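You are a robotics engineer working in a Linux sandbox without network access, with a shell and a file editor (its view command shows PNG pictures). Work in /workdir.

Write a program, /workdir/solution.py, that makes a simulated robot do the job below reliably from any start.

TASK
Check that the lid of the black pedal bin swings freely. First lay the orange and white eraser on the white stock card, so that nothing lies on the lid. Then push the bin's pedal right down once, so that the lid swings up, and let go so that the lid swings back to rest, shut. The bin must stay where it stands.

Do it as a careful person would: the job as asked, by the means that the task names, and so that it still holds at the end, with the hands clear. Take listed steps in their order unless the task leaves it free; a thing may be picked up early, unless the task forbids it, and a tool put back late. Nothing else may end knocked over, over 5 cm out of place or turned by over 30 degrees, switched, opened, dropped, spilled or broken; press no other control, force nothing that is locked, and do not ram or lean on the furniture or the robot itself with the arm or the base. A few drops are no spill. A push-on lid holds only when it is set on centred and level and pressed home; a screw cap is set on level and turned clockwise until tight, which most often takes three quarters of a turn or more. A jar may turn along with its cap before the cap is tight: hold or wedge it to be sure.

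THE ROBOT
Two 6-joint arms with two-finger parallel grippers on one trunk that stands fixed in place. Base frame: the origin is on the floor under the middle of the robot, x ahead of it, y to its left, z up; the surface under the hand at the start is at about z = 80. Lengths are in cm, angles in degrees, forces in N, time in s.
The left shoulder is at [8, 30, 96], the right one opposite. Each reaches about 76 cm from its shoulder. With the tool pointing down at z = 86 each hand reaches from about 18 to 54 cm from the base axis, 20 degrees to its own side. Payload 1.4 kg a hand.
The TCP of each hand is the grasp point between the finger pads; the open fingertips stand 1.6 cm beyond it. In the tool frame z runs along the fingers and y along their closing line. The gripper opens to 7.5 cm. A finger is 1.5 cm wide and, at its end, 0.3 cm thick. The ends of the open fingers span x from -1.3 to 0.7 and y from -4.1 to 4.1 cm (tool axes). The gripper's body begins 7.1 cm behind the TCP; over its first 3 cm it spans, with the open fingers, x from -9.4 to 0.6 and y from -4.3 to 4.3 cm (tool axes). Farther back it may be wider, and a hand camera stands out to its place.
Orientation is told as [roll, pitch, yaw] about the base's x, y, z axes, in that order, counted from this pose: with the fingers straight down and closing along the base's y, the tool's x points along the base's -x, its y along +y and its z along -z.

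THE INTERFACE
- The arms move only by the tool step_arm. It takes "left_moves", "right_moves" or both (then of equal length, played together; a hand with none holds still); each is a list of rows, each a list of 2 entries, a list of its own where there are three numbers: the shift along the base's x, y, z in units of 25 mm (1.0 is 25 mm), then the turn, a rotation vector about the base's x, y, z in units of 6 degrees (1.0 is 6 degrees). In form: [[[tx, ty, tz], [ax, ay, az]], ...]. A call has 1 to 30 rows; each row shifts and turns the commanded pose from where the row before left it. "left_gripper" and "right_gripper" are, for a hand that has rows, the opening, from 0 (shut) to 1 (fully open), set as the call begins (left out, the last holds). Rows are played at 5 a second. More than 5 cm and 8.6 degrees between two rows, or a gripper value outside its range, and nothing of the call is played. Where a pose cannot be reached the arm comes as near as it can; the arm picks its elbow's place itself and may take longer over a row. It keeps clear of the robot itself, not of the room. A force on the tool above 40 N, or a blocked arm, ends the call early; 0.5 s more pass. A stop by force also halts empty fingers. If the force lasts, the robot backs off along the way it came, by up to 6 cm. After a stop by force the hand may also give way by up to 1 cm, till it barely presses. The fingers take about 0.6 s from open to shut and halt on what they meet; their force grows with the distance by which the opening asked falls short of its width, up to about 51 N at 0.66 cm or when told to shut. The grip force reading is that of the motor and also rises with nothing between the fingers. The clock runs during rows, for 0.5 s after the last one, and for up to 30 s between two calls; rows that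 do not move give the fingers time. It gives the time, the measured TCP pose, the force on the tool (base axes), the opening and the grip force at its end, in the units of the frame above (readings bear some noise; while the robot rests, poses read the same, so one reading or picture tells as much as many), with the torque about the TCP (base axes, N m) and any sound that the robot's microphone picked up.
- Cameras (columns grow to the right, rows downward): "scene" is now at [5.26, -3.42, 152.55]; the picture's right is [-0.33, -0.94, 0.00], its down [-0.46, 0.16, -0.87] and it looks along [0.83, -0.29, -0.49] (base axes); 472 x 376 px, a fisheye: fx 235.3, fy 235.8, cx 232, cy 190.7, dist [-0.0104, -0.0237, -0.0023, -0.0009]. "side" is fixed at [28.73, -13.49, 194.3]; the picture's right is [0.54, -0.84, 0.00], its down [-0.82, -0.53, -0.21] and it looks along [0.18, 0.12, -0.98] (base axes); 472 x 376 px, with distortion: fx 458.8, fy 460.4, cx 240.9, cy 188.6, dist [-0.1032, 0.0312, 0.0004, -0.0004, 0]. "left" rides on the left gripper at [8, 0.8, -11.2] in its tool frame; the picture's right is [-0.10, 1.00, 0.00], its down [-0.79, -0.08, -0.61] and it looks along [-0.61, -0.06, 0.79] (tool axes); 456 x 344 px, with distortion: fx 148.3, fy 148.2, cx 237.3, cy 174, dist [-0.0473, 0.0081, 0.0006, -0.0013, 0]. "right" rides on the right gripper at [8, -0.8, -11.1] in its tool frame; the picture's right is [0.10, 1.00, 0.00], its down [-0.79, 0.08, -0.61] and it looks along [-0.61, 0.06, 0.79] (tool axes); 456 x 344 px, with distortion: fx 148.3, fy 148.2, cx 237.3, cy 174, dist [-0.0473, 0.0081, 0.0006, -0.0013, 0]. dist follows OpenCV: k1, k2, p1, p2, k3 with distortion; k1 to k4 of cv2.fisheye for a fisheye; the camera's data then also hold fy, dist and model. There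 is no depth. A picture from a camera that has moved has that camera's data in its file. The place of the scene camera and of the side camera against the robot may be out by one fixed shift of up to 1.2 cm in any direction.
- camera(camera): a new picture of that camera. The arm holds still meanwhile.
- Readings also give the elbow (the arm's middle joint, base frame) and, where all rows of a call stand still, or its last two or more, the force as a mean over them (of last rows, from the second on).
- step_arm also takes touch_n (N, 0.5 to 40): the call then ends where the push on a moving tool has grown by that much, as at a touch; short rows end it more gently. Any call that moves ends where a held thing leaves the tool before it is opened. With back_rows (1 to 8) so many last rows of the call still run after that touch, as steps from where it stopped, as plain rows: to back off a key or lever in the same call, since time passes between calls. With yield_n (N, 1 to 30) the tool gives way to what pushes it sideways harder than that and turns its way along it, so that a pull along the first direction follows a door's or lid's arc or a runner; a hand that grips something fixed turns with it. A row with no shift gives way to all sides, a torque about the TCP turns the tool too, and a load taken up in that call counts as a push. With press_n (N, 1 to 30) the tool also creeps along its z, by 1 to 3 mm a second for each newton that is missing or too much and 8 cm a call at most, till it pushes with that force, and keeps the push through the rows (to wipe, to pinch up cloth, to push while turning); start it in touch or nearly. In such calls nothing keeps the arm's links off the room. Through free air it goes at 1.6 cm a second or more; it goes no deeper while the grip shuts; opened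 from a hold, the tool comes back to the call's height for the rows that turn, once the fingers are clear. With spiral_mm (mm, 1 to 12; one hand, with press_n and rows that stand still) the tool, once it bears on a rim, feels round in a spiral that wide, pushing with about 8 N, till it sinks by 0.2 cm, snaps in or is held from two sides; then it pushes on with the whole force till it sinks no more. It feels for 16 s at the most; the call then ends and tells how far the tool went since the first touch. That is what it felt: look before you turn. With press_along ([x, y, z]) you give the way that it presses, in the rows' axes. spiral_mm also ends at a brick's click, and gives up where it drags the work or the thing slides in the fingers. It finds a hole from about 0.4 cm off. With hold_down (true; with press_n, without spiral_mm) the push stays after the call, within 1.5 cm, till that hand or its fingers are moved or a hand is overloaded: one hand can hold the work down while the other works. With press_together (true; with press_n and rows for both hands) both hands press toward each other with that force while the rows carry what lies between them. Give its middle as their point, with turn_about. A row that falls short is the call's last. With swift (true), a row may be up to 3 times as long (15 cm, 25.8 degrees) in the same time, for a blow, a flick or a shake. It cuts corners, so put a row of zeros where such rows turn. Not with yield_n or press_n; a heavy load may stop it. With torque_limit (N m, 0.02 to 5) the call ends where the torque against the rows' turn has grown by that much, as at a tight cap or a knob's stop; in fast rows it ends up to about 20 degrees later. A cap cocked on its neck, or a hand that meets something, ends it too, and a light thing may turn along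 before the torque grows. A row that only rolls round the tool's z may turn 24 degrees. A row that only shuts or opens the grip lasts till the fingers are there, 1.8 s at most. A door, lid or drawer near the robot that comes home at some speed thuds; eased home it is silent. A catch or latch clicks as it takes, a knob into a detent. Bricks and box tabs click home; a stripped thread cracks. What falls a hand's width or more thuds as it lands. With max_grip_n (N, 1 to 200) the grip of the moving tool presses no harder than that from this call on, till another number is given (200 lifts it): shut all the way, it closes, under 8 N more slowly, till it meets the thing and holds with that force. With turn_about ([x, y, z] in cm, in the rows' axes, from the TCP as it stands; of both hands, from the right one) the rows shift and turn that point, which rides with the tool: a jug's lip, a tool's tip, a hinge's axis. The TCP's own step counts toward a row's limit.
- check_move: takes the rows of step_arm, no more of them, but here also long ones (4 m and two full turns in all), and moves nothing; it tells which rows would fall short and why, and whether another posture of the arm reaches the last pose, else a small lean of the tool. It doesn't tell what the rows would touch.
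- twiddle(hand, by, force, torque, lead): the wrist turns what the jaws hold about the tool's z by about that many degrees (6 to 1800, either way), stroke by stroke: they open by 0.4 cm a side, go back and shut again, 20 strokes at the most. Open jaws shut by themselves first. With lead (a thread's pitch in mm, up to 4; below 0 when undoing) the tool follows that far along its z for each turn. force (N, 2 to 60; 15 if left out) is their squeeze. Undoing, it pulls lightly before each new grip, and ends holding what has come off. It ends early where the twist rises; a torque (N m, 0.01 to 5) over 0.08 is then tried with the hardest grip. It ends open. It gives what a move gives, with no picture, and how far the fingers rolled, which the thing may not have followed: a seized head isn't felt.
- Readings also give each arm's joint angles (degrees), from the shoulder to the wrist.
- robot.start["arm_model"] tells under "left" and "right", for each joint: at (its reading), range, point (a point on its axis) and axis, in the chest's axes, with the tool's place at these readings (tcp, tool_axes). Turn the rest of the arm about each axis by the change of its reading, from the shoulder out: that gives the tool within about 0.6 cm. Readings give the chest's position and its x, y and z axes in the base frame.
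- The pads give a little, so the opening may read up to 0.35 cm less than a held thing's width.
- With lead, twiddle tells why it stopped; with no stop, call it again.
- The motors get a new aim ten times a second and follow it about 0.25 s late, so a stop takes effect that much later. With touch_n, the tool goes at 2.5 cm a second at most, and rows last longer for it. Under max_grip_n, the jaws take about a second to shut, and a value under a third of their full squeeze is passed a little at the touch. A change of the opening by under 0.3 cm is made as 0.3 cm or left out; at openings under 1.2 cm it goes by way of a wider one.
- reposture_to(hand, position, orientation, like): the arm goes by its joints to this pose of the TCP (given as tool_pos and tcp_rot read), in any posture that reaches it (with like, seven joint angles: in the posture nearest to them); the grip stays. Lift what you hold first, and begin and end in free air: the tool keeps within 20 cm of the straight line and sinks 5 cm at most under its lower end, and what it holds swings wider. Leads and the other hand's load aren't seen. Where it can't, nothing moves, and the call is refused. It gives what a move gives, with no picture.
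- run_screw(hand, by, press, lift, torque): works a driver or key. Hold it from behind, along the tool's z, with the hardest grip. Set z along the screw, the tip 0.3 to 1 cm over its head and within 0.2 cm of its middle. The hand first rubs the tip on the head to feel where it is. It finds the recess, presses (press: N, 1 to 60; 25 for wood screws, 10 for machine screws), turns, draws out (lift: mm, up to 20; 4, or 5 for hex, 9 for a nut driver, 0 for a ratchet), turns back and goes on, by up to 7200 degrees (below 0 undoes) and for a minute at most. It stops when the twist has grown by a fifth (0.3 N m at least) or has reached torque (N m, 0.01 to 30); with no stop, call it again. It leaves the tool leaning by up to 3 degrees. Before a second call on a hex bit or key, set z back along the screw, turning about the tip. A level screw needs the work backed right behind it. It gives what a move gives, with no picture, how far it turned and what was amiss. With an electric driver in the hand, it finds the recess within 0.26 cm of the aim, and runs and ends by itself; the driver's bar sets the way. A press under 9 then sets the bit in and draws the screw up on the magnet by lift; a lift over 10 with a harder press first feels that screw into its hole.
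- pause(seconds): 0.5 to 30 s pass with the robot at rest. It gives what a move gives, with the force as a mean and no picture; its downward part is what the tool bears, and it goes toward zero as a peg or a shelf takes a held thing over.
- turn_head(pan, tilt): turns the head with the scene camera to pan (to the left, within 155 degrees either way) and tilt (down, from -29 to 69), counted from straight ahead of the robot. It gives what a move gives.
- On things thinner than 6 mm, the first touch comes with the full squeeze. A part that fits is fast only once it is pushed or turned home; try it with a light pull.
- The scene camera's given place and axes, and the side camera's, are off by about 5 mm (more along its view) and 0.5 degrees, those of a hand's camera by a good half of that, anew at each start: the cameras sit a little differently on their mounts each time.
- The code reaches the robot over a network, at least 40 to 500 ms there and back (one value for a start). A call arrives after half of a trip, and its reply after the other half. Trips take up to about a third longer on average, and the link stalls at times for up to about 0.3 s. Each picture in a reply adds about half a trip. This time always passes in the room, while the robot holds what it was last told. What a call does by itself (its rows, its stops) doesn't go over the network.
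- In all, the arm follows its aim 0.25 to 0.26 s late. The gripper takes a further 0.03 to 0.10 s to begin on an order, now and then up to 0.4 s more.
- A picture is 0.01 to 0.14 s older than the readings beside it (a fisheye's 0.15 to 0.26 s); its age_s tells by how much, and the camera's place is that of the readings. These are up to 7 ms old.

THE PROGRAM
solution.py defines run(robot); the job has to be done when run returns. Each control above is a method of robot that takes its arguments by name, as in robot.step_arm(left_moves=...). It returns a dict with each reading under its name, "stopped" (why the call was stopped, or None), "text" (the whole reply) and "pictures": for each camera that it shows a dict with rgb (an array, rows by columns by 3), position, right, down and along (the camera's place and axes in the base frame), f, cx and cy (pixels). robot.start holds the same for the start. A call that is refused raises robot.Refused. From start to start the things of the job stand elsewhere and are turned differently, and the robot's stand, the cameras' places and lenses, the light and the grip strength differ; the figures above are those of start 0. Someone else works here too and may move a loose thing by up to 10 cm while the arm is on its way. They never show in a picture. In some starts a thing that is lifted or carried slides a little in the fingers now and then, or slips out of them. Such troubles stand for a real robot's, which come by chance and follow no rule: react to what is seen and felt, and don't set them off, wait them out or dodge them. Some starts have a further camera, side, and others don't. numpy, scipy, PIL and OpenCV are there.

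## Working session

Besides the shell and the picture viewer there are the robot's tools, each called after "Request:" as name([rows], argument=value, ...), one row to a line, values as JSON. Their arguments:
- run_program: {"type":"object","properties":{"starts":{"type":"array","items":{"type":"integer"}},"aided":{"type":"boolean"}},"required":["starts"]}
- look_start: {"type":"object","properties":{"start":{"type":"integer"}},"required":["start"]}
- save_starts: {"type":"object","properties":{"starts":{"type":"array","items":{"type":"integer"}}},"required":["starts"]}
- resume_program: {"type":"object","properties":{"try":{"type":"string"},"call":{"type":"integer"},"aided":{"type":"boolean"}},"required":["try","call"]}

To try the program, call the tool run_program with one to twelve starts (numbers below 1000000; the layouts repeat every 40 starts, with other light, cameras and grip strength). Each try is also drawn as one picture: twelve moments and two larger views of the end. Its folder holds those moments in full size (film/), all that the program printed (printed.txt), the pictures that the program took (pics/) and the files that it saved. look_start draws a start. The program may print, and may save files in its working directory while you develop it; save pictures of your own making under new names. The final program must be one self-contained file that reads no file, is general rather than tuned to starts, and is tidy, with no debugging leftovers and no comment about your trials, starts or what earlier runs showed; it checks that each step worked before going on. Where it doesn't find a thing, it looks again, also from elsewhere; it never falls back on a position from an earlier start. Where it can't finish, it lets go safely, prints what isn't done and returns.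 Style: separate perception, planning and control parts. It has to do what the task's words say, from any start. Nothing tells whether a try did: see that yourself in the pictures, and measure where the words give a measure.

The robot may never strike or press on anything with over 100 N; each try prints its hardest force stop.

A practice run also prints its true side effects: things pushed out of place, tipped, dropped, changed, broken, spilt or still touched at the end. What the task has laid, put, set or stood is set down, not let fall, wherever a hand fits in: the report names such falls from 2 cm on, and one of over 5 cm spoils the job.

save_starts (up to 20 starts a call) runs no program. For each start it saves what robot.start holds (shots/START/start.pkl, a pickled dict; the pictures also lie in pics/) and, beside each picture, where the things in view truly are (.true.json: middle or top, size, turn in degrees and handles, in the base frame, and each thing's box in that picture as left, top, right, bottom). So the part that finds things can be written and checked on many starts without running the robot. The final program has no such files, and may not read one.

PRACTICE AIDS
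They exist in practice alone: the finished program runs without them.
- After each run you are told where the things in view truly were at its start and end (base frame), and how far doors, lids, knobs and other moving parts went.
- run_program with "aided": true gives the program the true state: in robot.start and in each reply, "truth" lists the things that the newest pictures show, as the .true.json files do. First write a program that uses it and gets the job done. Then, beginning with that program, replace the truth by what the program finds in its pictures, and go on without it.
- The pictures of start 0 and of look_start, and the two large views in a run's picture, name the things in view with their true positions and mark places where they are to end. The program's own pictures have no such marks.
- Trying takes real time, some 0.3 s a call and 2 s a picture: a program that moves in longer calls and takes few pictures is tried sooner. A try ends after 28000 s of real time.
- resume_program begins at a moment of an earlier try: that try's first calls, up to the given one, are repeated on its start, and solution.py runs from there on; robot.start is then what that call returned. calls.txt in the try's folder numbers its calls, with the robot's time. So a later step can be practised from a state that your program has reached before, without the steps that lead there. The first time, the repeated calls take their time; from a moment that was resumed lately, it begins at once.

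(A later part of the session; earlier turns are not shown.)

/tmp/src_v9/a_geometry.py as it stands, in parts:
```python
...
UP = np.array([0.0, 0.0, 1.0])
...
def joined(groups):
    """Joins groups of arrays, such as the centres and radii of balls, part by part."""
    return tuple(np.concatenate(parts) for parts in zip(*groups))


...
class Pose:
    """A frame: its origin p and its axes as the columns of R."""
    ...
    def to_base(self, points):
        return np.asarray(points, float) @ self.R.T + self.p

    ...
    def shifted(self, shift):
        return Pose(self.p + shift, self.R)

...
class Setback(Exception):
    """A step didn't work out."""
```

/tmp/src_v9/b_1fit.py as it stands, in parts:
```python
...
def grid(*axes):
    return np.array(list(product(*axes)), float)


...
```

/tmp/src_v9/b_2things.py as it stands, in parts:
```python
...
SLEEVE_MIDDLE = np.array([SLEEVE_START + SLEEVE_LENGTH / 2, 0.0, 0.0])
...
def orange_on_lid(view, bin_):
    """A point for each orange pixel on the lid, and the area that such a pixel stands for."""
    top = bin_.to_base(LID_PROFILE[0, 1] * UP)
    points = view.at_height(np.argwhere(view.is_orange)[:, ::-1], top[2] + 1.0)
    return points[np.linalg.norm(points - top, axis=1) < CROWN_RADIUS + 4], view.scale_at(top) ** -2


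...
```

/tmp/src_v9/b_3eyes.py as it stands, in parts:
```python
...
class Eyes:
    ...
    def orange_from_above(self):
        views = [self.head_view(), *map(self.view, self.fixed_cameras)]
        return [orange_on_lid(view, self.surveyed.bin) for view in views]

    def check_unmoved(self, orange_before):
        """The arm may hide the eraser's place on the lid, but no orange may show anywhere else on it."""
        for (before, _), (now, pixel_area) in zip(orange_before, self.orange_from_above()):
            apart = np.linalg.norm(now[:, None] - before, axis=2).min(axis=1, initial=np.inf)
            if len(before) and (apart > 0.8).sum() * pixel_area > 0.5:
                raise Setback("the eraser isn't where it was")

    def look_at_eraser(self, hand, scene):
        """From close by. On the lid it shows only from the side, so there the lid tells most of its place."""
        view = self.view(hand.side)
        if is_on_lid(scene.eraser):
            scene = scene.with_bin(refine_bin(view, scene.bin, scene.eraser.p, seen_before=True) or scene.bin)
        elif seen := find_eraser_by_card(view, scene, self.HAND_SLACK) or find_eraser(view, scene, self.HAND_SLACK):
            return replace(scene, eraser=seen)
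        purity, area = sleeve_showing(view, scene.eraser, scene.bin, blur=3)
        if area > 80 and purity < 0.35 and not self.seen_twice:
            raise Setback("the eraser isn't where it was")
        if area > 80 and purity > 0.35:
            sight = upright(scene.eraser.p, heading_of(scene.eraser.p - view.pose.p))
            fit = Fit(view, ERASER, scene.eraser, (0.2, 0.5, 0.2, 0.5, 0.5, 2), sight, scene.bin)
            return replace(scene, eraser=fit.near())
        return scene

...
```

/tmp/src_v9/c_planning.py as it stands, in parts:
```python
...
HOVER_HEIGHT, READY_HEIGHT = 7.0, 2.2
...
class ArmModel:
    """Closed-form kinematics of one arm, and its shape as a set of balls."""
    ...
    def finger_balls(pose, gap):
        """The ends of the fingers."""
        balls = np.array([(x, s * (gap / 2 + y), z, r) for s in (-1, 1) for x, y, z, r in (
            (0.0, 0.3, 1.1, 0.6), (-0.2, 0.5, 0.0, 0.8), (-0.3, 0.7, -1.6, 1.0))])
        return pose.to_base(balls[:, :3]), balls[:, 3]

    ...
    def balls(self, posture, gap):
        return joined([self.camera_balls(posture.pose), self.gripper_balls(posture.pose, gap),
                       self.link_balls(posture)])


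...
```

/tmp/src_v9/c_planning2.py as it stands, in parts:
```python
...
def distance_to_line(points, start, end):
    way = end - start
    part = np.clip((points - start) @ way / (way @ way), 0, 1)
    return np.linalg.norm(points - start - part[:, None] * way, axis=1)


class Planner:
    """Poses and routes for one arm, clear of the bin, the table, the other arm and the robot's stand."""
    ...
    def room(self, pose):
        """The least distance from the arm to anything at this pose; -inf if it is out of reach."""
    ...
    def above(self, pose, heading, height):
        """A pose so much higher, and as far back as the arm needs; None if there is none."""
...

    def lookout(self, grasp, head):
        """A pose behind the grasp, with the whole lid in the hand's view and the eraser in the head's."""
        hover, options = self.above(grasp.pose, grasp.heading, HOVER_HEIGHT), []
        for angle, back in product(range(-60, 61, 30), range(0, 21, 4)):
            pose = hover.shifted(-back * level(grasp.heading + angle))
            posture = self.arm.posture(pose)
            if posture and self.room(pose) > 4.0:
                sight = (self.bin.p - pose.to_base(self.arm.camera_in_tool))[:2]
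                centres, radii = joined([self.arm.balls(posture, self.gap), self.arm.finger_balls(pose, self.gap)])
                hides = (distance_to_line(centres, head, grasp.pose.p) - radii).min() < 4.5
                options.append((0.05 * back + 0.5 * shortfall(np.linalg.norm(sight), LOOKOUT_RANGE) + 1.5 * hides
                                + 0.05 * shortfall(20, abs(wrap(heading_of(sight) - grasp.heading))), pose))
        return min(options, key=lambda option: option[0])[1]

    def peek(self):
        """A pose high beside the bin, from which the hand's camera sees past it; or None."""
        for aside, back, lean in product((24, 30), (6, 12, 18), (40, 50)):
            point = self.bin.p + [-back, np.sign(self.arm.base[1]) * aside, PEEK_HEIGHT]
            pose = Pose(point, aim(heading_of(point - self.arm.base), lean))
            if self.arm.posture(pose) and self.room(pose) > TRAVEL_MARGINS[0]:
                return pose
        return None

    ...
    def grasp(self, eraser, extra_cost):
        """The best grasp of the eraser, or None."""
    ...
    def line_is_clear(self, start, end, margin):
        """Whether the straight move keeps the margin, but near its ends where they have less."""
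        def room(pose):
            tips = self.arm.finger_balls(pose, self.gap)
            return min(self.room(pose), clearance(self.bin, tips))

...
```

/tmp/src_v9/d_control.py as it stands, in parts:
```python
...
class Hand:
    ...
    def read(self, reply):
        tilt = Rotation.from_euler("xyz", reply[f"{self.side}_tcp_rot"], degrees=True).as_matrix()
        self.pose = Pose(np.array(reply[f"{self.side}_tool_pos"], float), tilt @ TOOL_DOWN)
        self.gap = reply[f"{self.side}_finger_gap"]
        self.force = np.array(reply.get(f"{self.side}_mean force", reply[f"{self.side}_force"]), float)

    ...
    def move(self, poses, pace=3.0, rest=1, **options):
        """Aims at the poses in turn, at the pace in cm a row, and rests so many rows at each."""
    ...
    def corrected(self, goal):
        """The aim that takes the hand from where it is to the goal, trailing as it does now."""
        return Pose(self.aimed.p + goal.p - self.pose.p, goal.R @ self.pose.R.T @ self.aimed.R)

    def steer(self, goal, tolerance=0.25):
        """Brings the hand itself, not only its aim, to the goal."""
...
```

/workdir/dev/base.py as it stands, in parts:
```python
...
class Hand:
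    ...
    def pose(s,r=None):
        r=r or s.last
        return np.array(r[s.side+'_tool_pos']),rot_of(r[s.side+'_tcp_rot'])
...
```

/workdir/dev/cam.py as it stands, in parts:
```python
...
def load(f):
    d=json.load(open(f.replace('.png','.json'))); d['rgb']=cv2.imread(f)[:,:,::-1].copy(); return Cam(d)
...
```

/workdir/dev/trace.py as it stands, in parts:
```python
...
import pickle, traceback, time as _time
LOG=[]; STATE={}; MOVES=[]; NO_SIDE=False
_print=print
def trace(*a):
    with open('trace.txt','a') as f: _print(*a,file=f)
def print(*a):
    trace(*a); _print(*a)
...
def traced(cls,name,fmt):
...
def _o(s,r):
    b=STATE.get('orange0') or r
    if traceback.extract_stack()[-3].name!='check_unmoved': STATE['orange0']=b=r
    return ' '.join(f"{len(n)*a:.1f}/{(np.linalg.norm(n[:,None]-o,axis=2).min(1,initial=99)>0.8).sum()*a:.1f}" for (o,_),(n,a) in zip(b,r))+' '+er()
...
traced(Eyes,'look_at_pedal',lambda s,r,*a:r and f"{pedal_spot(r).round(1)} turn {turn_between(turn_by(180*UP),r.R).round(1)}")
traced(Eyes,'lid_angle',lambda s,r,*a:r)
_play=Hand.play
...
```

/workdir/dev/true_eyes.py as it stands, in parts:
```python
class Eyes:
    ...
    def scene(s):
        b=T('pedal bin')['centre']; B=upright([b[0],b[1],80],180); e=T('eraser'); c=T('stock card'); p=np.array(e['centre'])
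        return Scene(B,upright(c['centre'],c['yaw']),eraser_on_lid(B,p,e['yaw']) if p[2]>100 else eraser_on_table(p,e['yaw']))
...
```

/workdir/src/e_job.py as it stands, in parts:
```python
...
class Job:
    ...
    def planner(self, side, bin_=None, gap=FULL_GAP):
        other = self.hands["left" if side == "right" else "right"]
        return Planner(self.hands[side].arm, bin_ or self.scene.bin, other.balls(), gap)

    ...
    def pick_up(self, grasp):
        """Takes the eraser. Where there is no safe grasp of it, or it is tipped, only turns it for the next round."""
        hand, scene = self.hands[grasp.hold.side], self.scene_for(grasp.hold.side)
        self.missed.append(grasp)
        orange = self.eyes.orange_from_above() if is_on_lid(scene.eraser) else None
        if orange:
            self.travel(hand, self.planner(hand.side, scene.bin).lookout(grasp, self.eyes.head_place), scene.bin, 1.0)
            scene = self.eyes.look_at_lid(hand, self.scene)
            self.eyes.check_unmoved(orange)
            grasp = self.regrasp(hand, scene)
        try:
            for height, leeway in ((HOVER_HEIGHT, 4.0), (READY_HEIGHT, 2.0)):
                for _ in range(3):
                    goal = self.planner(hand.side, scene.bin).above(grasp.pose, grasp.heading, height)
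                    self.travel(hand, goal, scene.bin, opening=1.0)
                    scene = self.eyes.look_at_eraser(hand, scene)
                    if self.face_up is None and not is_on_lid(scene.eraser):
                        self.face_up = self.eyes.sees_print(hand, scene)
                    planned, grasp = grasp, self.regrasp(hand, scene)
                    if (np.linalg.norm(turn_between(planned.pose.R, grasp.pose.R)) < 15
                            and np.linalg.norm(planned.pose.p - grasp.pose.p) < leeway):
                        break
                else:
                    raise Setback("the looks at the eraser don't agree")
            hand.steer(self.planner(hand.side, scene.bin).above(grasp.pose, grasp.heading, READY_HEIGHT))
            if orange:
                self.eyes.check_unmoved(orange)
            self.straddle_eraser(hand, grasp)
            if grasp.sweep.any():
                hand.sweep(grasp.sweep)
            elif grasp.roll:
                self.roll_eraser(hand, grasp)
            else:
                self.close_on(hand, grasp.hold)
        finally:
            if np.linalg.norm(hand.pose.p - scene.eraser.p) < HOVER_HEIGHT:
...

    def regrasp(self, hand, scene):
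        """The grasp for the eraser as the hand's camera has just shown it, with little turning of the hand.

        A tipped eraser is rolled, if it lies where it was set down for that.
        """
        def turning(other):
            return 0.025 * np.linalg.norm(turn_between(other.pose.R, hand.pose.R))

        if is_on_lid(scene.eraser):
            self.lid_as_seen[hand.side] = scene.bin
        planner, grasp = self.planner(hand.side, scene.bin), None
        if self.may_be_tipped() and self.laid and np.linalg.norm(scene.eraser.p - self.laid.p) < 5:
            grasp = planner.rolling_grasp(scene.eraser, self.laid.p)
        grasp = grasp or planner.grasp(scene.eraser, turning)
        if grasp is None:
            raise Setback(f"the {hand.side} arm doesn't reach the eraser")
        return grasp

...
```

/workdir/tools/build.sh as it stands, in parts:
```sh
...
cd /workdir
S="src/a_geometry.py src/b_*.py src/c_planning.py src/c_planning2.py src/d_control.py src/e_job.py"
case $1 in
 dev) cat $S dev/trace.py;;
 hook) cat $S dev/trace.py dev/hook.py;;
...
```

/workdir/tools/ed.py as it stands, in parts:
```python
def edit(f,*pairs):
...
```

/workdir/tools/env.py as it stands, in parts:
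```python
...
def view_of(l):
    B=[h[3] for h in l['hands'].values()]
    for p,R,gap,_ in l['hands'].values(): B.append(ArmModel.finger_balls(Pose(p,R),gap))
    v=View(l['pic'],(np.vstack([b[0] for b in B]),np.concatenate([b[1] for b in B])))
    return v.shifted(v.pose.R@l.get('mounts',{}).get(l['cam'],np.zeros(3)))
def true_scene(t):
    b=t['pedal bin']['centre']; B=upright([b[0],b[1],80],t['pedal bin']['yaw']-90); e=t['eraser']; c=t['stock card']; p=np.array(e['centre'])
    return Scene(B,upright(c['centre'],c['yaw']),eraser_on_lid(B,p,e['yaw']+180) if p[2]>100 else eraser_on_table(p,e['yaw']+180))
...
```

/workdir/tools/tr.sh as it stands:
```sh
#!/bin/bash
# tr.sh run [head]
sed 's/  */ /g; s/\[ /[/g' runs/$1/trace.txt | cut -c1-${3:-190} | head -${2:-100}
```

```bash
cd /workdir; cat > tools/n4.py <<'E'
exec(open('tools/env.py').read())
start=pickle.load(open(sorted(glob.glob('shots/*/start.pkl'))[0],'rb'))
arms={s:ArmModel(start,s) for s in ('left','right')}
rows=[];cases=[]
for f in sorted(glob.glob('runs/0[2-4]*/log.pkl')):
    LL=pickle.load(open(f,'rb')); ref=None; sur=None
    for i,l in enumerate(LL):
        if l.get('tag')!='orange_from_above' or l['cam']!='scene': continue
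        t=l['truth']
        if 'eraser' not in t or t['eraser']['centre'][2]<100: continue
        S=true_scene({**{'stock card':dict(centre=[0,0,80],yaw=0)},**t}); v=view_of(l)
        pts,a=orange_on_lid(v,S.bin); area=len(pts)*a
        side=min(l['hands'],key=lambda s:np.linalg.norm(l['hands'][s][0]-S.eraser.p)); p,R,gap,B=l['hands'][side]
        d=np.linalg.norm(p-S.eraser.p)
        if all(np.linalg.norm(h[0]-arms[s].rest.p)<4 for s,h in l['hands'].items()): ref=area; continue
        if not ref: continue
        sl=S.eraser.to_base(SLEEVE_MIDDLE)
        m=(distance_to_line(B[0],v.pose.p,sl)-B[1]).min()
        rows.append((m,area/ref,d))
        if d<5: cases.append((f.split('/')[1],side,p,R,flat_:=None,S.bin.p,S.bin.R,S.eraser.p,S.eraser.R,v.pose.p,l['hands']['left' if side=='right' else 'right'][3]))
rows=np.array(rows)
for lo,hi in zip([-9,-2,-1,0,.5,1,1.5,2,3,4],[-2,-1,0,.5,1,1.5,2,3,4,99]):
    k=rows[(rows[:,0]>=lo)&(rows[:,0]<hi)]
    if len(k): print(lo,hi,len(k),np.percentile(k[:,1],[0,10,50,100]))
pickle.dump(cases,open('/tmp/readycases.pkl','wb')); print(len(cases))
E
python3 tools/n4.py; sed -n '/def route/,$p' src/c_planning2.py
```

```text
-9 -2 4 [0. 0. 0. 0.]
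-2 -1 3 [0.   0.04 0.18 0.2 ]
-1 0 63 [0.   0.   0.   0.83]
0 0.5 16 [0.   0.   0.22 0.68]
0.5 1 8 [0.5  0.54 0.63 0.78]
1 1.5 7 [0.61 0.62 0.7  1.01]
3 4 8 [0.95 0.96 0.99 1.05]
4 99 102 [0.92 0.97 1.   1.08]
81
    def route(self, start, goal, table_front):
        """A chain of straight moves to the goal with as wide a margin as can be had; or None."""
        return next(filter(None, (self.shortest_route(start, goal, table_front, margin)
                                  for margin in TRAVEL_MARGINS)), None)

    def shortest_route(self, start, goal, table_front, margin):
        """Stations in front of the table count as a long way round."""
        def effort(a, b):
            return np.linalg.norm(a.p - b.p) + 0.15 * np.linalg.norm(turn_between(a.R, b.R))

        nodes = [start, *self.stations(margin), goal]
        ahead = [effort(node, goal) for node in nodes]
        queue, settled = [(0.0, 0.0, [0])], set()
        while queue:
            _, cost, path = heapq.heappop(queue)
            here = path[-1]
            if here in settled or (here and not self.line_is_clear(nodes[path[-2]], nodes[here], margin)):
                continue
            if here == len(nodes) - 1:
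                return [nodes[i] for i in path[1:]]
            settled.add(here)
            for i in set(range(len(nodes))) - settled:
                total = cost + effort(nodes[here], nodes[i]) + 3 + 5 * shortfall(nodes[i].p[0], table_front)
                heapq.heappush(queue, (total + ahead[i], total, path + [i]))
        return None
```

```bash
cd /workdir; cp -r src /tmp/src_v9b; python3 - <<'E'
exec(open('tools/ed.py').read())
edit('src/c_planning2.py',
'''    def lookout(self, grasp, head):
''','''    def hides(self, posture, eye, point, margin):
        """Whether the arm comes nearer than the margin to the line of sight."""
        centres, radii = joined([self.arm.balls(posture, self.gap), self.arm.finger_balls(posture.pose, self.gap)])
        return (distance_to_line(centres, eye, point) - radii).min() < margin

    def lookout(self, grasp, head):
''',
'''                centres, radii = joined([self.arm.balls(posture, self.gap), self.arm.finger_balls(pose, self.gap)])
                hides = (distance_to_line(centres, head, grasp.pose.p) - radii).min() < 4.5
''','''                hides = self.hides(posture, head, grasp.pose.p, 4.5)
''',
'''    def peek(self):
''','''    def aside(self, pose, eraser, head):
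        """The nearest higher pose at which the head sees the eraser's sleeve past the arm; or None."""
        shifts = grid(np.arange(-16, 17, 2), np.arange(-16, 17, 2), (2, 4, 6))
        for shift in sorted(shifts, key=np.linalg.norm):
            posture = self.arm.posture(pose.shifted(shift))
            if (posture and not self.hides(posture, head, eraser.to_base(SLEEVE_MIDDLE), 2.5)
                    and self.room(posture.pose) > 2.0 and self.line_is_clear(pose, posture.pose, 1.0)):
                return posture.pose
        return None

    def peek(self):
''')
E
sed -n '/def line_is_clear/,/def route/p' src/c_planning2.py
cat > tools/n5.py <<'E'
exec(open('tools/env.py').read())
start=pickle.load(open(sorted(glob.glob('shots/*/start.pkl'))[0],'rb'))
arms={s:ArmModel(start,s) for s in ('left','right')}
D=[]
for name,side,p,R,_,bp,bR,ep,eR,head,other in pickle.load(open('/tmp/readycases.pkl','rb')):
    t=time.time(); P=Planner(arms[side],Pose(bp,bR),other); a=P.aside(Pose(p,R),Pose(ep,eR),head)
    D.append((np.linalg.norm(a.p-p) if a else 99,time.time()-t))
    if a is None or D[-1][0]>9: print(name,side,a and a.p-p,round(P.room(Pose(p,R)),1))
print(np.percentile(D,[0,25,50,75,90,100],axis=0))
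E
python3 tools/n5.py
```

```text
    def line_is_clear(self, start, end, margin):
        """Whether the straight move keeps the margin, but near its ends where they have less."""
        def room(pose):
            tips = self.arm.finger_balls(pose, self.gap)
            return min(self.room(pose), clearance(self.bin, tips))

        length = max(np.linalg.norm(end.p - start.p), 0.4 * np.linalg.norm(turn_between(start.R, end.R)))
        first, last = (max(room(pose), -2.0) - 0.4 for pose in (start, end))
        return all(room(start.toward(end, part)) > min(margin, first + 0.04 * margin * part * length,
                                                       last + 0.04 * margin * (1 - part) * length)
                   for part in np.linspace(0, 1, int(length / 2) + 3)[1:-1])

    def stations(self, margin):
        """Poses in free air that a route may pass through."""
        inward = -np.sign(self.arm.base[1])
        for turn, reach, (z, leans) in product((0, 15, 30, 42, 52, 62), (30, 40, 50), (
                (97, (25, 45)), (112, (45, 65)), (128, (65, 80)))):
            point = self.arm.base * [1, 1, 0] + reach * level(inward * turn) + z * UP
            poses = (Pose(point, aim(inward * turn, lean)) for lean in leans)
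            yield from islice((pose for pose in poses if self.room(pose) > margin + 0.5), 1)

    def route(self, start, goal, table_front):
024_start68 left [ 0. 10.  2.] 0.5
024_start92 right [-14. -12.   4.] 1.0
024_start92 right [-12. -12.   2.] 1.9
034_start7 right [-2. -8.  6.] 1.9
038_start7 right [  0. -10.   6.] 2.9
[[ 3.46  0.  ]
 [ 4.9   0.01]
 [ 6.32  0.01]
 [ 7.48  0.01]
 [ 8.25  0.02]
 [18.87  0.14]]
```

```bash
cd /workdir; python3 - <<'E'
exec(open('tools/ed.py').read())
edit('src/b_3eyes.py',
('    def check_unmoved(self, orange_before):','    def look_at_eraser('),
'''    def sees_unmoved(self, orange_before):
        """Whether most of the sleeve shows where it was. The arm may hide it, but no orange may show elsewhere."""
        shows = False
        for (before, _), (now, pixel_area) in zip(orange_before, self.orange_from_above()):
            apart = np.linalg.norm(now[:, None] - before, axis=2).min(axis=1, initial=np.inf)
            if len(before) and (apart > 0.8).sum() * pixel_area > 0.5:
                raise Setback("the eraser isn't where it was")
            shows |= len(now) > 0.6 * len(before) > 0
        return shows

''')
edit('src/e_job.py',
'''            self.eyes.check_unmoved(orange)
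            grasp = self.regrasp(hand, scene)
''','''            self.eyes.sees_unmoved(orange)
            grasp = self.regrasp(hand, scene)
''',
'''            hand.steer(self.planner(hand.side, scene.bin).above(grasp.pose, grasp.heading, READY_HEIGHT))
            if orange:
                self.eyes.check_unmoved(orange)
''','''            ready = self.planner(hand.side, scene.bin).above(grasp.pose, grasp.heading, READY_HEIGHT)
            hand.steer(ready)
            if orange and not self.eyes.sees_unmoved(orange):
                self.look_past(hand, scene, orange)
                hand.steer(ready)
''',
'''    def regrasp(self, hand, scene):
''','''    def look_past(self, hand, scene, orange):
        """A hand that hides the eraser steps aside, so that the head can tell that it still lies there."""
        aside = self.planner(hand.side, scene.bin).aside(hand.pose, scene.eraser, self.eyes.head_place)
        if aside is None:
            return
        way_back = [hand.aimed.shifted(1.5 * UP), hand.aimed]
        hand.move([way_back[0], hand.corrected(aside)], pace=1.5)
        if not (self.eyes.sees_unmoved(orange) or self.eyes.seen_twice):
            raise Setback("the eraser isn't where it was")
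        hand.move(way_back, pace=1.5)

    def regrasp(self, hand, scene):
''')
edit('dev/trace.py',"!='check_unmoved'","!='sees_unmoved'",
"traced(Eyes,'lid_angle',","""_lp=Job.look_past
def _lp2(s,hand,scene,orange):
    ready=hand.pose; a=s.eyes.look_at_eraser(hand,scene); _lp(s,hand,scene,orange); hand.steer(ready); b=s.eyes.look_at_eraser(hand,scene)
    trace('   look_past shift',(b.eraser.p-a.eraser.p).round(2))
Job.look_past=_lp2
traced(Eyes,'lid_angle',""")
E
grep -n "NO_SIDE" dev/trace.py | head -3; sed -i 's/NO_SIDE=False/NO_SIDE=True/' dev/trace.py; tools/build.sh dev
python3 - <<'E'
import glob,re
# starts on which the eraser was moved on the lid
for f in sorted(glob.glob('/workdir/runs/*/printed.txt')):
    if "isn't where it was" in open(f).read(): print(f.split('/')[-2],end=' ')
E
```

```text
5:LOG=[]; STATE={}; MOVES=[]; NO_SIDE=False
23:        if NO_SIDE: s.start['pictures']={k:v for k,v in robot.start['pictures'].items() if k!='side'}
009_start4 010_start0 010_start3 010_start5 010_start7 023_start59 023_start65 024_start97 025_start85 027_start34 027_start38 030_start432 030_start434 030_start438 037_start11 038_start4 040_start2 042_start485 
```

Request:
run_program(starts=[65,97,68,46,57,9,92,30], aided=true)

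```text
start 65: the program ran to its end; ended at 164 s after 93 calls; force stops 0; side effects: none; picture: runs/046_start65/film.png
truly, at the start (base frame, cm): eraser middle [52.0, -12.3, 119.4], turned 164.0 degrees; stock card middle [50.3, 12.9, 80.0], turned 107.0 degrees; pedal middle [36.5, -10.0, 83.9], turned to -0.0 degrees (shut 0.0, open 6.0); sponge middle [58.0, 33.0, 81.6]; rubber stamp middle [58.0, -38.0, 83.9], turned -90.0 degrees; pedal bin middle [50.0, -10.0, 97.2], turned -90.0 degrees; spray bottle middle [57.5, 48.0, 93.5], turned -70.0 degrees; ink pad middle [67.0, -29.0, 80.8], turned -90.0 degrees; spray bottle trigger middle [56.2, 51.4, 102.5], turned to -0.0 degrees (shut 0.0, open 20.0); pedal bin lid middle [49.9, -10.0, 116.3], turned to -0.0 degrees (shut 0.0, open 94.0); microfibre cloth middle [76.2, 37.7, 81.9], its own corners [[80.3, 48.1, 80.3], [85.8, 35.3, 80.3], [68.9, 30.5, 80.3], [76.5, 43.3, 84.5]], 32% lying open; label roll middle [78.0, -29.0, 83.1], turned -90.0 degrees; price card middle [75.3, 15.0, 84.4], turned -90.0 degrees; print key middle [66.2, -61.6, 85.2], slid to -0.0 (shut 0.0, open 0.3); price card middle [80.3, 15.0, 84.4], turned -90.0 degrees; label station lid middle [76.0, -53.5, 88.5], turned to -0.0 degrees (shut 0.0, open 105.0)
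truly, at the end (base frame, cm): eraser middle [50.1, 14.9, 80.7], turned -153.0 degrees; stock card middle [50.2, 12.6, 80.0], turned 107.0 degrees; pedal middle [36.5, -10.0, 83.9], turned to -0.0 degrees (shut 0.0, open 6.0); spray bottle trigger middle [56.2, 51.4, 102.5], turned to -0.0 degrees (shut 0.0, open 20.0); spray bottle middle [57.5, 48.0, 93.5], turned -70.0 degrees; rubber stamp middle [58.0, -38.0, 83.9], turned -90.0 degrees; sponge middle [58.0, 33.0, 81.6]; pedal bin middle [50.0, -10.0, 97.2], turned -90.0 degrees; pedal bin lid middle [49.9, -10.0, 116.3], turned to -0.0 degrees (shut 0.0, open 94.0); ink pad middle [67.0, -29.0, 80.8], turned -90.0 degrees
truly, parts that move: pedal turns from 0 (shut) to 6 (open) degrees: -0 at the start, -0 to 6.5 on the way, -0 at the end; spray bottle trigger turns from 0 (shut) to 20 (open) degrees: -0 at the start, -0 to -0 on the way, -0 at the end; pedal bin lid turns from 0 (shut) to 94 (open) degrees: -0 at the start, -0 to 54.4 on the way, -0 at the end; print key slides from 0 (shut) to 3 (open) mm: -0 at the start, -0 to -0 on the way, -0 at the end; label station lid turns from 0 (shut) to 105 (open) degrees: -0 at the start, -0 to -0 on the way, -0 at the end; clear key slides from 0 (shut) to 3 (open) mm: -0 at the start, -0 to -0 on the way, -0 at the end
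Done: the eraser lies on the card, and the lid swung up and fell shut again.

start 97: the program ran to its end; ended at 331 s after 179 calls; force stops 1, the hardest at 40 N; side effects: none; picture: runs/046_start97/film.png
truly, at the start (base frame, cm): eraser middle [60.8, -3.0, 119.4], turned 42.0 degrees; stock card middle [51.1, 15.7, 80.0], turned 52.0 degrees; pedal middle [46.5, -5.0, 83.9], turned to -0.0 degrees (shut 0.0, open 6.0); rubber stamp middle [68.0, -33.0, 83.9], turned -90.0 degrees; sponge middle [68.0, 38.0, 81.6]; pedal bin middle [60.0, -5.0, 97.2], turned -90.0 degrees; spray bottle middle [67.5, 53.0, 93.5], turned -70.0 degrees; ink pad middle [77.0, -24.0, 80.8], turned -90.0 degrees; spray bottle trigger middle [66.2, 56.4, 102.5], turned to -0.0 degrees (shut 0.0, open 20.0); pedal bin lid middle [59.9, -5.0, 116.3], turned to -0.0 degrees (shut 0.0, open 94.0)
truly, at the end (base frame, cm): eraser middle [50.8, 16.0, 80.7], turned 34.0 degrees; stock card middle [51.0, 16.1, 80.0], turned 52.0 degrees; pedal middle [46.5, -5.0, 83.9], turned to -0.0 degrees (shut 0.0, open 6.0); spray bottle trigger middle [66.2, 56.4, 102.5], turned to -0.0 degrees (shut 0.0, open 20.0); rubber stamp middle [68.0, -33.0, 83.9], turned -90.0 degrees; spray bottle middle [67.5, 53.0, 93.5], turned -70.0 degrees; sponge middle [68.0, 38.0, 81.6]; pedal bin middle [60.0, -5.0, 97.2], turned -90.0 degrees
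truly, parts that move: pedal turns from 0 (shut) to 6 (open) degrees: -0 at the start, -0 to 6.5 on the way, -0 at the end; spray bottle trigger turns from 0 (shut) to 20 (open) degrees: -0 at the start, -0 to -0 on the way, -0 at the end; pedal bin lid turns from 0 (shut) to 94 (open) degrees: -0 at the start, -0 to 31.5 on the way, -0 at the end
Trying again: the right arm stopped: stopped in row 5 (right hand): the held thing left the tool; the commanded pose is now the measured one.
Trying again: the left arm doesn't reach the eraser.
Trying again: the right arm stopped: stopped in row 2 (right hand): the force on the tool passed its limit at 40 N (the readings are from after the stop); the commanded pose is now the measured one.
Done: the eraser lies on the card, and the lid swung up and fell shut again.

start 68: the program ran to its end; ended at 144 s after 92 calls; force stops 0; side effects: none; picture: runs/046_start68/film.png
truly, at the start (base frame, cm): eraser middle [56.9, -7.1, 119.3], turned 173.0 degrees; stock card middle [42.8, 14.9, 80.0], turned 77.0 degrees; pedal middle [41.5, -10.0, 83.9], turned to -0.0 degrees (shut 0.0, open 6.0); sponge middle [63.0, 33.0, 81.6]; rubber stamp middle [63.0, -38.0, 83.9], turned -90.0 degrees; pedal bin middle [55.0, -10.0, 97.2], turned -90.0 degrees; spray bottle middle [62.5, 48.0, 93.5], turned -70.0 degrees; ink pad middle [72.0, -29.0, 80.8], turned -90.0 degrees; spray bottle trigger middle [61.2, 51.4, 102.5], turned to -0.0 degrees (shut 0.0, open 20.0); pedal bin lid middle [54.9, -10.0, 116.3], turned to -0.0 degrees (shut 0.0, open 94.0); microfibre cloth middle [81.2, 37.7, 81.9], its own corners [[85.3, 48.1, 80.3], [90.8, 35.3, 80.3], [73.9, 30.5, 80.3], [81.5, 43.3, 84.5]], 32%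 lying open; price card middle [80.3, 15.0, 84.4], turned -90.0 degrees; label roll middle [83.0, -29.0, 83.1], turned -90.0 degrees; print key middle [71.2, -61.6, 85.2], slid to -0.0 (shut 0.0, open 0.3)
truly, at the end (base frame, cm): eraser middle [43.0, 14.3, 80.7], turned 165.0 degrees; stock card middle [43.3, 14.6, 80.0], turned 77.0 degrees; pedal middle [41.5, -10.0, 83.9], turned to -0.0 degrees (shut 0.0, open 6.0); spray bottle trigger middle [61.2, 51.4, 102.5], turned to -0.0 degrees (shut 0.0, open 20.0); spray bottle middle [62.5, 48.0, 93.5], turned -70.0 degrees; rubber stamp middle [63.0, -38.0, 83.9], turned -90.0 degrees; sponge middle [63.0, 33.0, 81.6]; pedal bin middle [55.0, -10.0, 97.2], turned -90.0 degrees; pedal bin lid middle [54.9, -10.0, 116.3], turned to -0.0 degrees (shut 0.0, open 94.0); ink pad middle [72.0, -29.0, 80.8], turned -90.0 degrees
truly, parts that move: pedal turns from 0 (shut) to 6 (open) degrees: -0 at the start, -0 to 6.5 on the way, -0 at the end; spray bottle trigger turns from 0 (shut) to 20 (open) degrees: -0 at the start, -0 to -0 on the way, -0 at the end; pedal bin lid turns from 0 (shut) to 94 (open) degrees: -0 at the start, -0 to 42 on the way, -0 at the end; print key slides from 0 (shut) to 3 (open) mm: -0 at the start, -0 to -0 on the way, -0 at the end
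Done: the eraser lies on the card, and the lid swung up and fell shut again.

start 46: the program ran to its end; ended at 157 s after 92 calls; force stops 0; side effects: none; picture: runs/046_start46/film.png
truly, at the start (base frame, cm): eraser middle [53.0, -11.5, 119.4], turned 176.0 degrees; stock card middle [36.3, 8.3, 80.0], turned 92.0 degrees; pedal middle [41.5, -10.0, 83.9], turned to -0.0 degrees (shut 0.0, open 6.0); sponge middle [63.0, 33.0, 81.6]; rubber stamp middle [63.0, -38.0, 83.9], turned -90.0 degrees; pedal bin middle [55.0, -10.0, 97.2], turned -90.0 degrees; spray bottle middle [62.5, 48.0, 93.5], turned -70.0 degrees; ink pad middle [72.0, -29.0, 80.8], turned -90.0 degrees; pedal bin lid middle [54.9, -10.0, 116.3], turned to -0.0 degrees (shut 0.0, open 94.0); microfibre cloth middle [81.2, 37.7, 81.9], its own corners [[85.3, 48.1, 80.3], [90.8, 35.3, 80.3], [73.9, 30.5, 80.3], [81.5, 43.3, 84.5]], 32% lying open; price card middle [80.3, 15.0, 84.4], turned -90.0 degrees; label roll middle [83.0, -29.0, 83.1], turned -90.0 degrees; print key middle [71.2, -61.6, 85.2], slid to -0.0 (shut 0.0, open 0.3)
truly, at the end (base frame, cm): eraser middle [36.2, 8.7, 80.7], turned -107.0 degrees; stock card middle [36.3, 8.6, 80.0], turned 92.0 degrees; pedal middle [41.5, -10.0, 83.9], turned to -0.0 degrees (shut 0.0, open 6.0); spray bottle middle [62.5, 48.0, 93.5], turned -70.0 degrees; rubber stamp middle [63.0, -38.0, 83.9], turned -90.0 degrees; sponge middle [63.0, 33.0, 81.6]; pedal bin middle [55.0, -10.0, 97.2], turned -90.0 degrees; pedal bin lid middle [54.9, -10.0, 116.3], turned to -0.0 degrees (shut 0.0, open 94.0); ink pad middle [72.0, -29.0, 80.8], turned -90.0 degrees
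truly, parts that move: pedal turns from 0 (shut) to 6 (open) degrees: -0 at the start, -0 to 6.5 on the way, -0 at the end; pedal bin lid turns from 0 (shut) to 94 (open) degrees: -0 at the start, -0 to 39.3 on the way, -0 at the end; print key slides from 0 (shut) to 3 (open) mm: -0 at the start, -0 to -0 on the way, -0 at the end
Done: the eraser lies on the card, and the lid swung up and fell shut again.

start 57: the program ran to its end; ended at 218 s after 133 calls; force stops 0; side effects: none; picture: runs/046_start57/film.png
truly, at the start (base frame, cm): eraser middle [60.8, -3.0, 119.4], turned 42.0 degrees; stock card middle [51.1, 15.7, 80.0], turned 52.0 degrees; pedal middle [46.5, -5.0, 83.9], turned to -0.0 degrees (shut 0.0, open 6.0); rubber stamp middle [68.0, -33.0, 83.9], turned -90.0 degrees; sponge middle [68.0, 38.0, 81.6]; pedal bin middle [60.0, -5.0, 97.2], turned -90.0 degrees; spray bottle middle [67.5, 53.0, 93.5], turned -70.0 degrees; ink pad middle [77.0, -24.0, 80.8], turned -90.0 degrees; spray bottle trigger middle [66.2, 56.4, 102.5], turned to -0.0 degrees (shut 0.0, open 20.0); pedal bin lid middle [59.9, -5.0, 116.3], turned to -0.0 degrees (shut 0.0, open 94.0)
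truly, at the end (base frame, cm): eraser middle [51.6, 15.3, 80.7], turned 34.0 degrees; stock card middle [51.4, 15.8, 80.0], turned 53.0 degrees; pedal middle [46.5, -5.0, 83.9], turned to -0.0 degrees (shut 0.0, open 6.0); spray bottle trigger middle [66.2, 56.4, 102.5], turned to -0.0 degrees (shut 0.0, open 20.0); spray bottle middle [67.5, 53.0, 93.5], turned -70.0 degrees; rubber stamp middle [68.0, -33.0, 83.9], turned -90.0 degrees; sponge middle [68.0, 38.0, 81.6]
truly, parts that move: pedal turns from 0 (shut) to 6 (open) degrees: -0 at the start, -0 to 6.5 on the way, -0 at the end; spray bottle trigger turns from 0 (shut) to 20 (open) degrees: -0 at the start, -0 to -0 on the way, -0 at the end; pedal bin lid turns from 0 (shut) to 94 (open) degrees: -0 at the start, -0 to 50.7 on the way, -0 at the end
Done: the eraser lies on the card, and the lid swung up and fell shut again.

start 9: the program ran to its end; ended at 225 s after 133 calls; force stops 0; side effects: none; picture: runs/046_start9/film.png
truly, at the start (base frame, cm): eraser middle [61.7, -10.2, 119.5], turned 178.0 degrees; stock card middle [66.5, 15.3, 80.0], turned -88.0 degrees; pedal middle [46.5, -10.0, 83.9], turned to -0.0 degrees (shut 0.0, open 6.0); pedal bin middle [60.0, -10.0, 97.2], turned -90.0 degrees; sponge middle [68.0, 33.0, 81.6]; rubber stamp middle [68.0, -38.0, 83.9], turned -90.0 degrees; spray bottle middle [67.5, 48.0, 93.5], turned -70.0 degrees; ink pad middle [77.0, -29.0, 80.8], turned -90.0 degrees; spray bottle trigger middle [66.2, 51.4, 102.5], turned to -0.0 degrees (shut 0.0, open 20.0); pedal bin lid middle [59.9, -10.0, 116.3], turned to -0.0 degrees (shut 0.0, open 94.0)
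truly, at the end (base frame, cm): eraser middle [67.0, 15.4, 80.7], turned 165.0 degrees; stock card middle [66.5, 15.3, 80.0], turned -88.0 degrees; pedal middle [46.5, -10.0, 83.9], turned to -0.0 degrees (shut 0.0, open 6.0); spray bottle trigger middle [66.2, 51.4, 102.5], turned to -0.0 degrees (shut 0.0, open 20.0); spray bottle middle [67.5, 48.0, 93.5], turned -70.0 degrees; rubber stamp middle [68.0, -38.0, 83.9], turned -90.0 degrees; sponge middle [68.0, 33.0, 81.6]; pedal bin middle [60.0, -10.0, 97.2], turned -90.0 degrees; pedal bin lid middle [59.9, -10.0, 116.3], turned to -0.0 degrees (shut 0.0, open 94.0)
truly, parts that move: pedal turns from 0 (shut) to 6 (open) degrees: -0 at the start, -0 to 6.5 on the way, -0 at the end; spray bottle trigger turns from 0 (shut) to 20 (open) degrees: -0 at the start, -0 to -0 on the way, -0 at the end; pedal bin lid turns from 0 (shut) to 94 (open) degrees: -0 at the start, -0 to 28.2 on the way, -0 at the end
Done: the eraser lies on the card, and the lid swung up and fell shut again.

start 92: the program ran to its end; ended at 293 s after 160 calls; force stops 0; side effects: none; picture: runs/046_start92/film.png
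truly, at the start (base frame, cm): eraser middle [61.6, -10.6, 119.5], turned 150.0 degrees; stock card middle [57.4, 9.2, 80.0], turned -102.0 degrees; pedal middle [46.5, -10.0, 83.9], turned to -0.0 degrees (shut 0.0, open 6.0); pedal bin middle [60.0, -10.0, 97.2], turned -90.0 degrees; sponge middle [68.0, 33.0, 81.6]; rubber stamp middle [68.0, -38.0, 83.9], turned -90.0 degrees; spray bottle middle [67.5, 48.0, 93.5], turned -70.0 degrees; ink pad middle [77.0, -29.0, 80.8], turned -90.0 degrees; spray bottle trigger middle [66.2, 51.4, 102.5], turned to -0.0 degrees (shut 0.0, open 20.0); pedal bin lid middle [59.9, -10.0, 116.3], turned to -0.0 degrees (shut 0.0, open 94.0)
truly, at the end (base frame, cm): eraser middle [57.3, 10.1, 80.7], turned 147.0 degrees; stock card middle [57.4, 9.1, 80.0], turned -102.0 degrees; pedal middle [46.5, -10.0, 83.9], turned to -0.0 degrees (shut 0.0, open 6.0); spray bottle trigger middle [66.2, 51.4, 102.5], turned to -0.0 degrees (shut 0.0, open 20.0); spray bottle middle [67.5, 48.0, 93.5], turned -70.0 degrees; rubber stamp middle [68.0, -38.0, 83.9], turned -90.0 degrees; sponge middle [68.0, 33.0, 81.6]; pedal bin middle [60.0, -10.0, 97.2], turned -90.0 degrees; pedal bin lid middle [59.9, -10.0, 116.3], turned to -0.0 degrees (shut 0.0, open 94.0)
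truly, parts that move: pedal turns from 0 (shut) to 6 (open) degrees: -0 at the start, -0 to 6.5 on the way, -0 at the end; spray bottle trigger turns from 0 (shut) to 20 (open) degrees: -0 at the start, -0 to -0 on the way, -0 at the end; pedal bin lid turns from 0 (shut) to 94 (open) degrees: -0 at the start, -0 to 39.2 on the way, -0 at the end
Trying again: the left arm doesn't reach the eraser.
Trying again: the looks at the eraser don't agree.
Done: the eraser lies on the card, and the lid swung up and fell shut again.

start 30: the program ran to its end; ended at 175 s after 92 calls; force stops 0; side effects: none; picture: runs/046_start30/film.png
truly, at the start (base frame, cm): eraser middle [54.8, -17.0, 119.4], turned 50.0 degrees; stock card middle [43.9, 7.5, 80.0], turned -127.0 degrees; pedal middle [41.5, -15.0, 83.9], turned to -0.0 degrees (shut 0.0, open 6.0); sponge middle [63.0, 28.0, 81.6]; spray bottle middle [62.5, 43.0, 93.5], turned -70.0 degrees; pedal bin middle [55.0, -15.0, 97.2], turned -90.0 degrees; spray bottle trigger middle [61.2, 46.4, 102.5], turned to -0.0 degrees (shut 0.0, open 20.0); rubber stamp middle [63.0, -43.0, 83.9], turned -90.0 degrees; pedal bin lid middle [54.9, -15.0, 116.3], turned to -0.0 degrees (shut 0.0, open 94.0); ink pad middle [72.0, -34.0, 80.8], turned -90.0 degrees; microfibre cloth middle [81.2, 32.7, 81.9], its own corners [[85.3, 43.1, 80.3], [90.8, 30.3, 80.3], [73.9, 25.5, 80.3], [81.5, 38.3, 84.5]], 32% lying open
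truly, at the end (base frame, cm): eraser middle [43.3, 7.3, 80.7], turned 44.0 degrees; stock card middle [43.9, 7.7, 80.0], turned -127.0 degrees; pedal middle [41.5, -15.0, 83.9], turned to -0.0 degrees (shut 0.0, open 6.0); spray bottle trigger middle [61.2, 46.4, 102.5], turned to -0.0 degrees (shut 0.0, open 20.0); spray bottle middle [62.5, 43.0, 93.5], turned -70.0 degrees; pedal bin middle [55.0, -15.0, 97.2], turned -90.0 degrees; rubber stamp middle [63.0, -43.0, 83.9], turned -90.0 degrees; pedal bin lid middle [54.9, -15.0, 116.3], turned to -0.0 degrees (shut 0.0, open 94.0); sponge middle [63.0, 28.0, 81.6]; ink pad middle [72.0, -34.0, 80.8], turned -90.0 degrees
truly, parts that move: pedal turns from 0 (shut) to 6 (open) degrees: -0 at the start, -0 to 6.5 on the way, -0 at the end; spray bottle trigger turns from 0 (shut) to 20 (open) degrees: -0 at the start, -0 to -0 on the way, -0 at the end; pedal bin lid turns from 0 (shut) to 94 (open) degrees: -0 at the start, -0 to 46.6 on the way, -0 at the end
Done: the eraser lies on the card, and the lid swung up and fell shut again.
```

```bash
cd /workdir; grep -H "look_past" runs/046_*/trace.txt | cut -c6-; for f in runs/046_*/trace.txt; do echo $f $(grep orange_from $f | awk '{print $3}'); done; tools/tr.sh 046_start97 60 175
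```

```text
046_start30/trace.txt:   look_past shift [-0.09  0.14  0.07]
046_start46/trace.txt:   look_past shift [-0.47  0.51  0.06]
046_start57/trace.txt:   look_past shift [-0.03 -0.01  0.04]
046_start65/trace.txt:   look_past shift [-0.03  0.26 -0.  ]
046_start68/trace.txt:   look_past shift [-0.1   0.34 -0.47]
046_start9/trace.txt:   look_past shift [-0.   -0.06  0.07]
046_start92/trace.txt:   look_past shift [ 0.07 -0.11  0.08]
046_start97/trace.txt:   look_past shift [-0.05  0.07  0.06]
046_start97/trace.txt:   look_past shift [ 0.07 -0.05 -0.1 ]
runs/046_start30/trace.txt 9.8/0.0 9.9/0.0 0.0/0.0 9.8/0.0
runs/046_start46/trace.txt 7.6/0.0 7.5/0.0 0.0/0.0 4.6/0.0
runs/046_start57/trace.txt 7.2/0.0 7.2/0.0 0.0/0.0 7.2/0.0
runs/046_start65/trace.txt 5.0/0.0 4.9/0.0 2.2/0.0 5.1/0.0
runs/046_start68/trace.txt 5.2/0.0 5.2/0.0 0.0/0.0 5.1/0.0
runs/046_start9/trace.txt 4.0/0.0 4.1/0.0 0.1/0.0 3.8/0.0
runs/046_start92/trace.txt 5.4/0.0 5.6/0.0 5.2/0.0 0.0/0.0 5.6/0.0 5.6/0.0 0.0/0.0 4.6/0.0
runs/046_start97/trace.txt 7.5/0.0 7.2/0.0 0.0/0.0 7.2/0.0 6.1/0.0 6.4/0.0 6.4/0.0 6.2/0.0 0.0/0.0 5.9/0.0
mounts {'left': [-0.31, 0.01, 0.12], 'right': [0.19, 0.34, 0.43]} False
 9.0 survey bin [59.8 -4.7 80. ] y180 card [51.2 16.4 80. ] y51 er [60.7 -3.1 119.4] y-142 E[60.8, -3.0, 119.4] y42.0 t4 C[51.1, 15.7] y52.0
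 9.0 choose_grasp right c1.8 h38 l80 a2.0 W [59.1 -5.3 119.8] skew 0
 9.0 orange_from_above 7.5/0.0 E[60.8, -3.0, 119.4] y42.0 t4
 16.8 look_at_lid bin turn [-0. -1.2 -0.2] er [61.3 -2.9 121. ] y-142 E[60.8, -3.0, 119.4] y42.0 t4
 16.8 orange_from_above 7.2/0.0 E[60.8, -3.0, 119.4] y42.0 t4
 21.5 look_at_eraser bin turn [-0.3 -0.2 -0.2] er [61.1 -3.1 120.9] y-142 E[60.8, -3.0, 119.4] y42.0 t4
 24.6 look_at_eraser bin turn [-0.2 -0.7 -0.4] er [60.4 -3.2 120.4] y-142 E[60.8, -3.0, 119.4] y42.0 t4
 29.9 orange_from_above 0.0/0.0 E[60.8, -3.0, 119.4] y42.0 t4
 29.9 look_at_eraser bin turn [-0. -0.8 -0.4] er [60.3 -3.4 120.5] y-142 E[60.8, -3.0, 119.4] y42.0 t4
 34.1 orange_from_above 7.2/0.0 E[60.8, -3.0, 119.4] y42.0 t4
 38.5 look_at_eraser bin turn [-0.1 -1. -0.4] er [60.3 -3.3 120.5] y-142 E[60.8, -3.0, 119.4] y42.0 t4
 look_past shift [-0.05 0.07 0.06]
 48.5 land 0.35 free -0.8 [58.45 -5.41 121.13] lag[0.1 -0. -0.1] F[-3. -2. -4.] gap 7.49 E[60.8, -3.0, 119.4] y42.0 t4
 48.5 straddle_eraser right c1.9 h38 l80 a2.0 W [58.8 -5.4 120.8]
 55.2 grip (0.0, 9) gap 2.12 E[61.6, -3.4, 119.4] y37.0 t4
 58.0 grip (0.0, 25) gap 2.09 E[61.6, -3.4, 119.4] y37.0 t4
 !! 59.9 stopped in row 5 (right hand): the held thing left the tool; the commanded pose is now the measured one None []
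Trying again: the right arm stopped: stopped in row 5 (right hand): the held thing left the tool; the commanded pose is now the measured one.
 65.0 survey bin [59.8 -4.7 80. ] y180 card [51.1 16.4 80. ] y51 er [62. -3.1 119.4] y-144 E[62.1, -2.9, 119.4] y38.0 t4 C[51.1, 15.7] y52.0
 65.0 choose_grasp left c5.1 h-54 l86 a0.6 L [61.4 -2.2 119.4] skew -90
 65.0 orange_from_above 6.1/0.0 E[62.1, -2.9, 119.4] y38.0 t4
 73.3 look_at_lid bin turn [2.1 -1.6 0.6] er [63.4 -4.2 120.4] y-143 E[62.1, -2.9, 119.4] y38.0 t4
 73.3 orange_from_above 6.4/0.0 E[62.1, -2.9, 119.4] y38.0 t4
Trying again: the left arm doesn't reach the eraser.
 80.4 survey bin [59.8 -4.7 80. ] y180 card [51.1 16.4 80. ] y51 er [62. -3.1 119.4] y-145 E[62.1, -2.9, 119.4] y38.0 t4 C[51.1, 15.7] y52.0
 80.4 choose_grasp right c3.5 h35 l80 a2.0 W [59.7 -4.7 120.7] skew -0
 80.4 orange_from_above 6.4/0.0 E[62.1, -2.9, 119.4] y38.0 t4
 88.9 look_at_lid bin turn [0.3 -0.9 -0.5] er [62.7 -3. 120.9] y-145 E[62.1, -2.9, 119.4] y38.0 t4
 88.9 orange_from_above 6.2/0.0 E[62.1, -2.9, 119.4] y38.0 t4
 94.1 look_at_eraser bin turn [0.1 -0.8 -0.5] er [62.2 -3.1 120.8] y-145 E[62.1, -2.9, 119.4] y38.0 t4
 97.6 look_at_eraser bin turn [-0. 0.2 -0.4] er [61.8 -3.4 120.3] y-145 E[62.1, -2.9, 119.4] y38.0 t4
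 103.3 orange_from_above 0.0/0.0 E[62.1, -2.9, 119.4] y38.0 t4
 103.3 look_at_eraser bin turn [0.2 -0.4 -0.4] er [61.7 -3.4 120.5] y-145 E[62.1, -2.9, 119.4] y38.0 t4
 107.9 orange_from_above 5.9/0.0 E[62.1, -2.9, 119.4] y38.0 t4
 114.7 look_at_eraser bin turn [0.3 -0.2 -0.3] er [61.8 -3.4 120.4] y-145 E[62.1, -2.9, 119.4] y38.0 t4
 look_past shift [0.07 -0.05 -0.1 ]
 126.3 land 0.09 free 0.5 [59.89 -4.8 120.74] lag[0.3 -0. 1. ] F[-4. -2. -4.] gap 7.49 E[62.1, -2.9, 119.4] y38.0 t4
 126.3 straddle_eraser right c3.3 h35 l80 a2.0 W [59.7 -4.9 120.6]
 133.2 grip (0.0, 9) gap 2.16 E[62.8, -3.3, 119.4] y34.0 t4
 136.6 grip (0.0, 25) gap 2.12 E[62.8, -3.3, 119.4] y35.0 t4
 139.6 rise gap 2.12 E[57.4, -6.5, 125.2] y34.0 t5
 !! 151.1 stopped in row 2 (right hand): the force on the tool passed its limit at 40 N (the readings are from after the stop); the commanded pose is now the measured one None
 153.7 rise gap 2.12 E[40.9, 8.6, 89.0] y5.0 t60
Trying again: the right arm stopped: stopped in row 2 (right hand): the force on the tool passed its limit at 40 N (the readings are from after the stop); the commanded pose i
 165.6 grip (0.0, 2) gap 2.16 E[43.9, 25.1, 82.5] y56.0 t42
 178.6 land 1.29 free 0.2 [41.57 23.94 82.81] lag[0.7 0.6 0.5] F[-1. 1. -0.] gap 2.2 E[43.9, 25.4, 80.8] y57.0 t2
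 181.6 grip (0.6133333333333333,) gap 4.57 E[43.9, 25.4, 80.6] y57.0 t0
 181.6 lower h56 l42 c7.2 [42.8 25.3 80.6] E[43.9, 25.4, 80.6] y57.0 t0 C[51.2, 15.8] y52.0
 184.1 rise gap 4.57 E[43.9, 25.4, 80.6] y57.0 t0
 189.4 survey bin [60. -4.7 80. ] y180 card [51.3 16.5 80. ] y50 er [44.1 26.1 80.6] y-124 E[43.9, 25.4, 80.6] y57.0 t0 C[51.2, 15.8] y52.0
 189.4 choose_grasp left c0.6 h56 l12 a-1.1 W [44.7 26.9 81.7] skew 0
 196.8 look_at_eraser bin turn [0. 0. -0.1] er [44.2 25.5 80.2] y-125 E[43.9, 25.4, 80.6] y57.0 t0
 200.3 look_at_eraser bin turn [0. 0. -0.1] er [44.1 25.3 80.3] y-125 E[43.9, 25.4, 80.6] y57.0 t0
 215.7 land 0.36 free 0.6 [45. 25.96 81.7 ] lag[0.3 -0.1 1.1] F[2. 0. 6.] gap 7.49 E[43.9, 25.4, 80.6] y57.0 t0
 215.7 straddle_eraser left c0.6 h55 l12 a-1.1 W [44.6 26. 81.3]
 223.2 grip (0.0, 9) gap 2.16 E[43.9, 25.3, 80.6] y57.0 t0
 226.6 grip (0.0, 25) gap 2.12 E[43.9, 25.3, 80.6] y57.0 t0
 229.2 rise gap 2.12 E[43.7, 25.2, 86.6] y57.0 t1
 231.6 look_at_card card [51.5 15.5 80.3] y49 tilt -3 a-1.2 E[50.8, 16.6, 87.7] y36.0 t1 C[51.2, 15.8] y52.0
```

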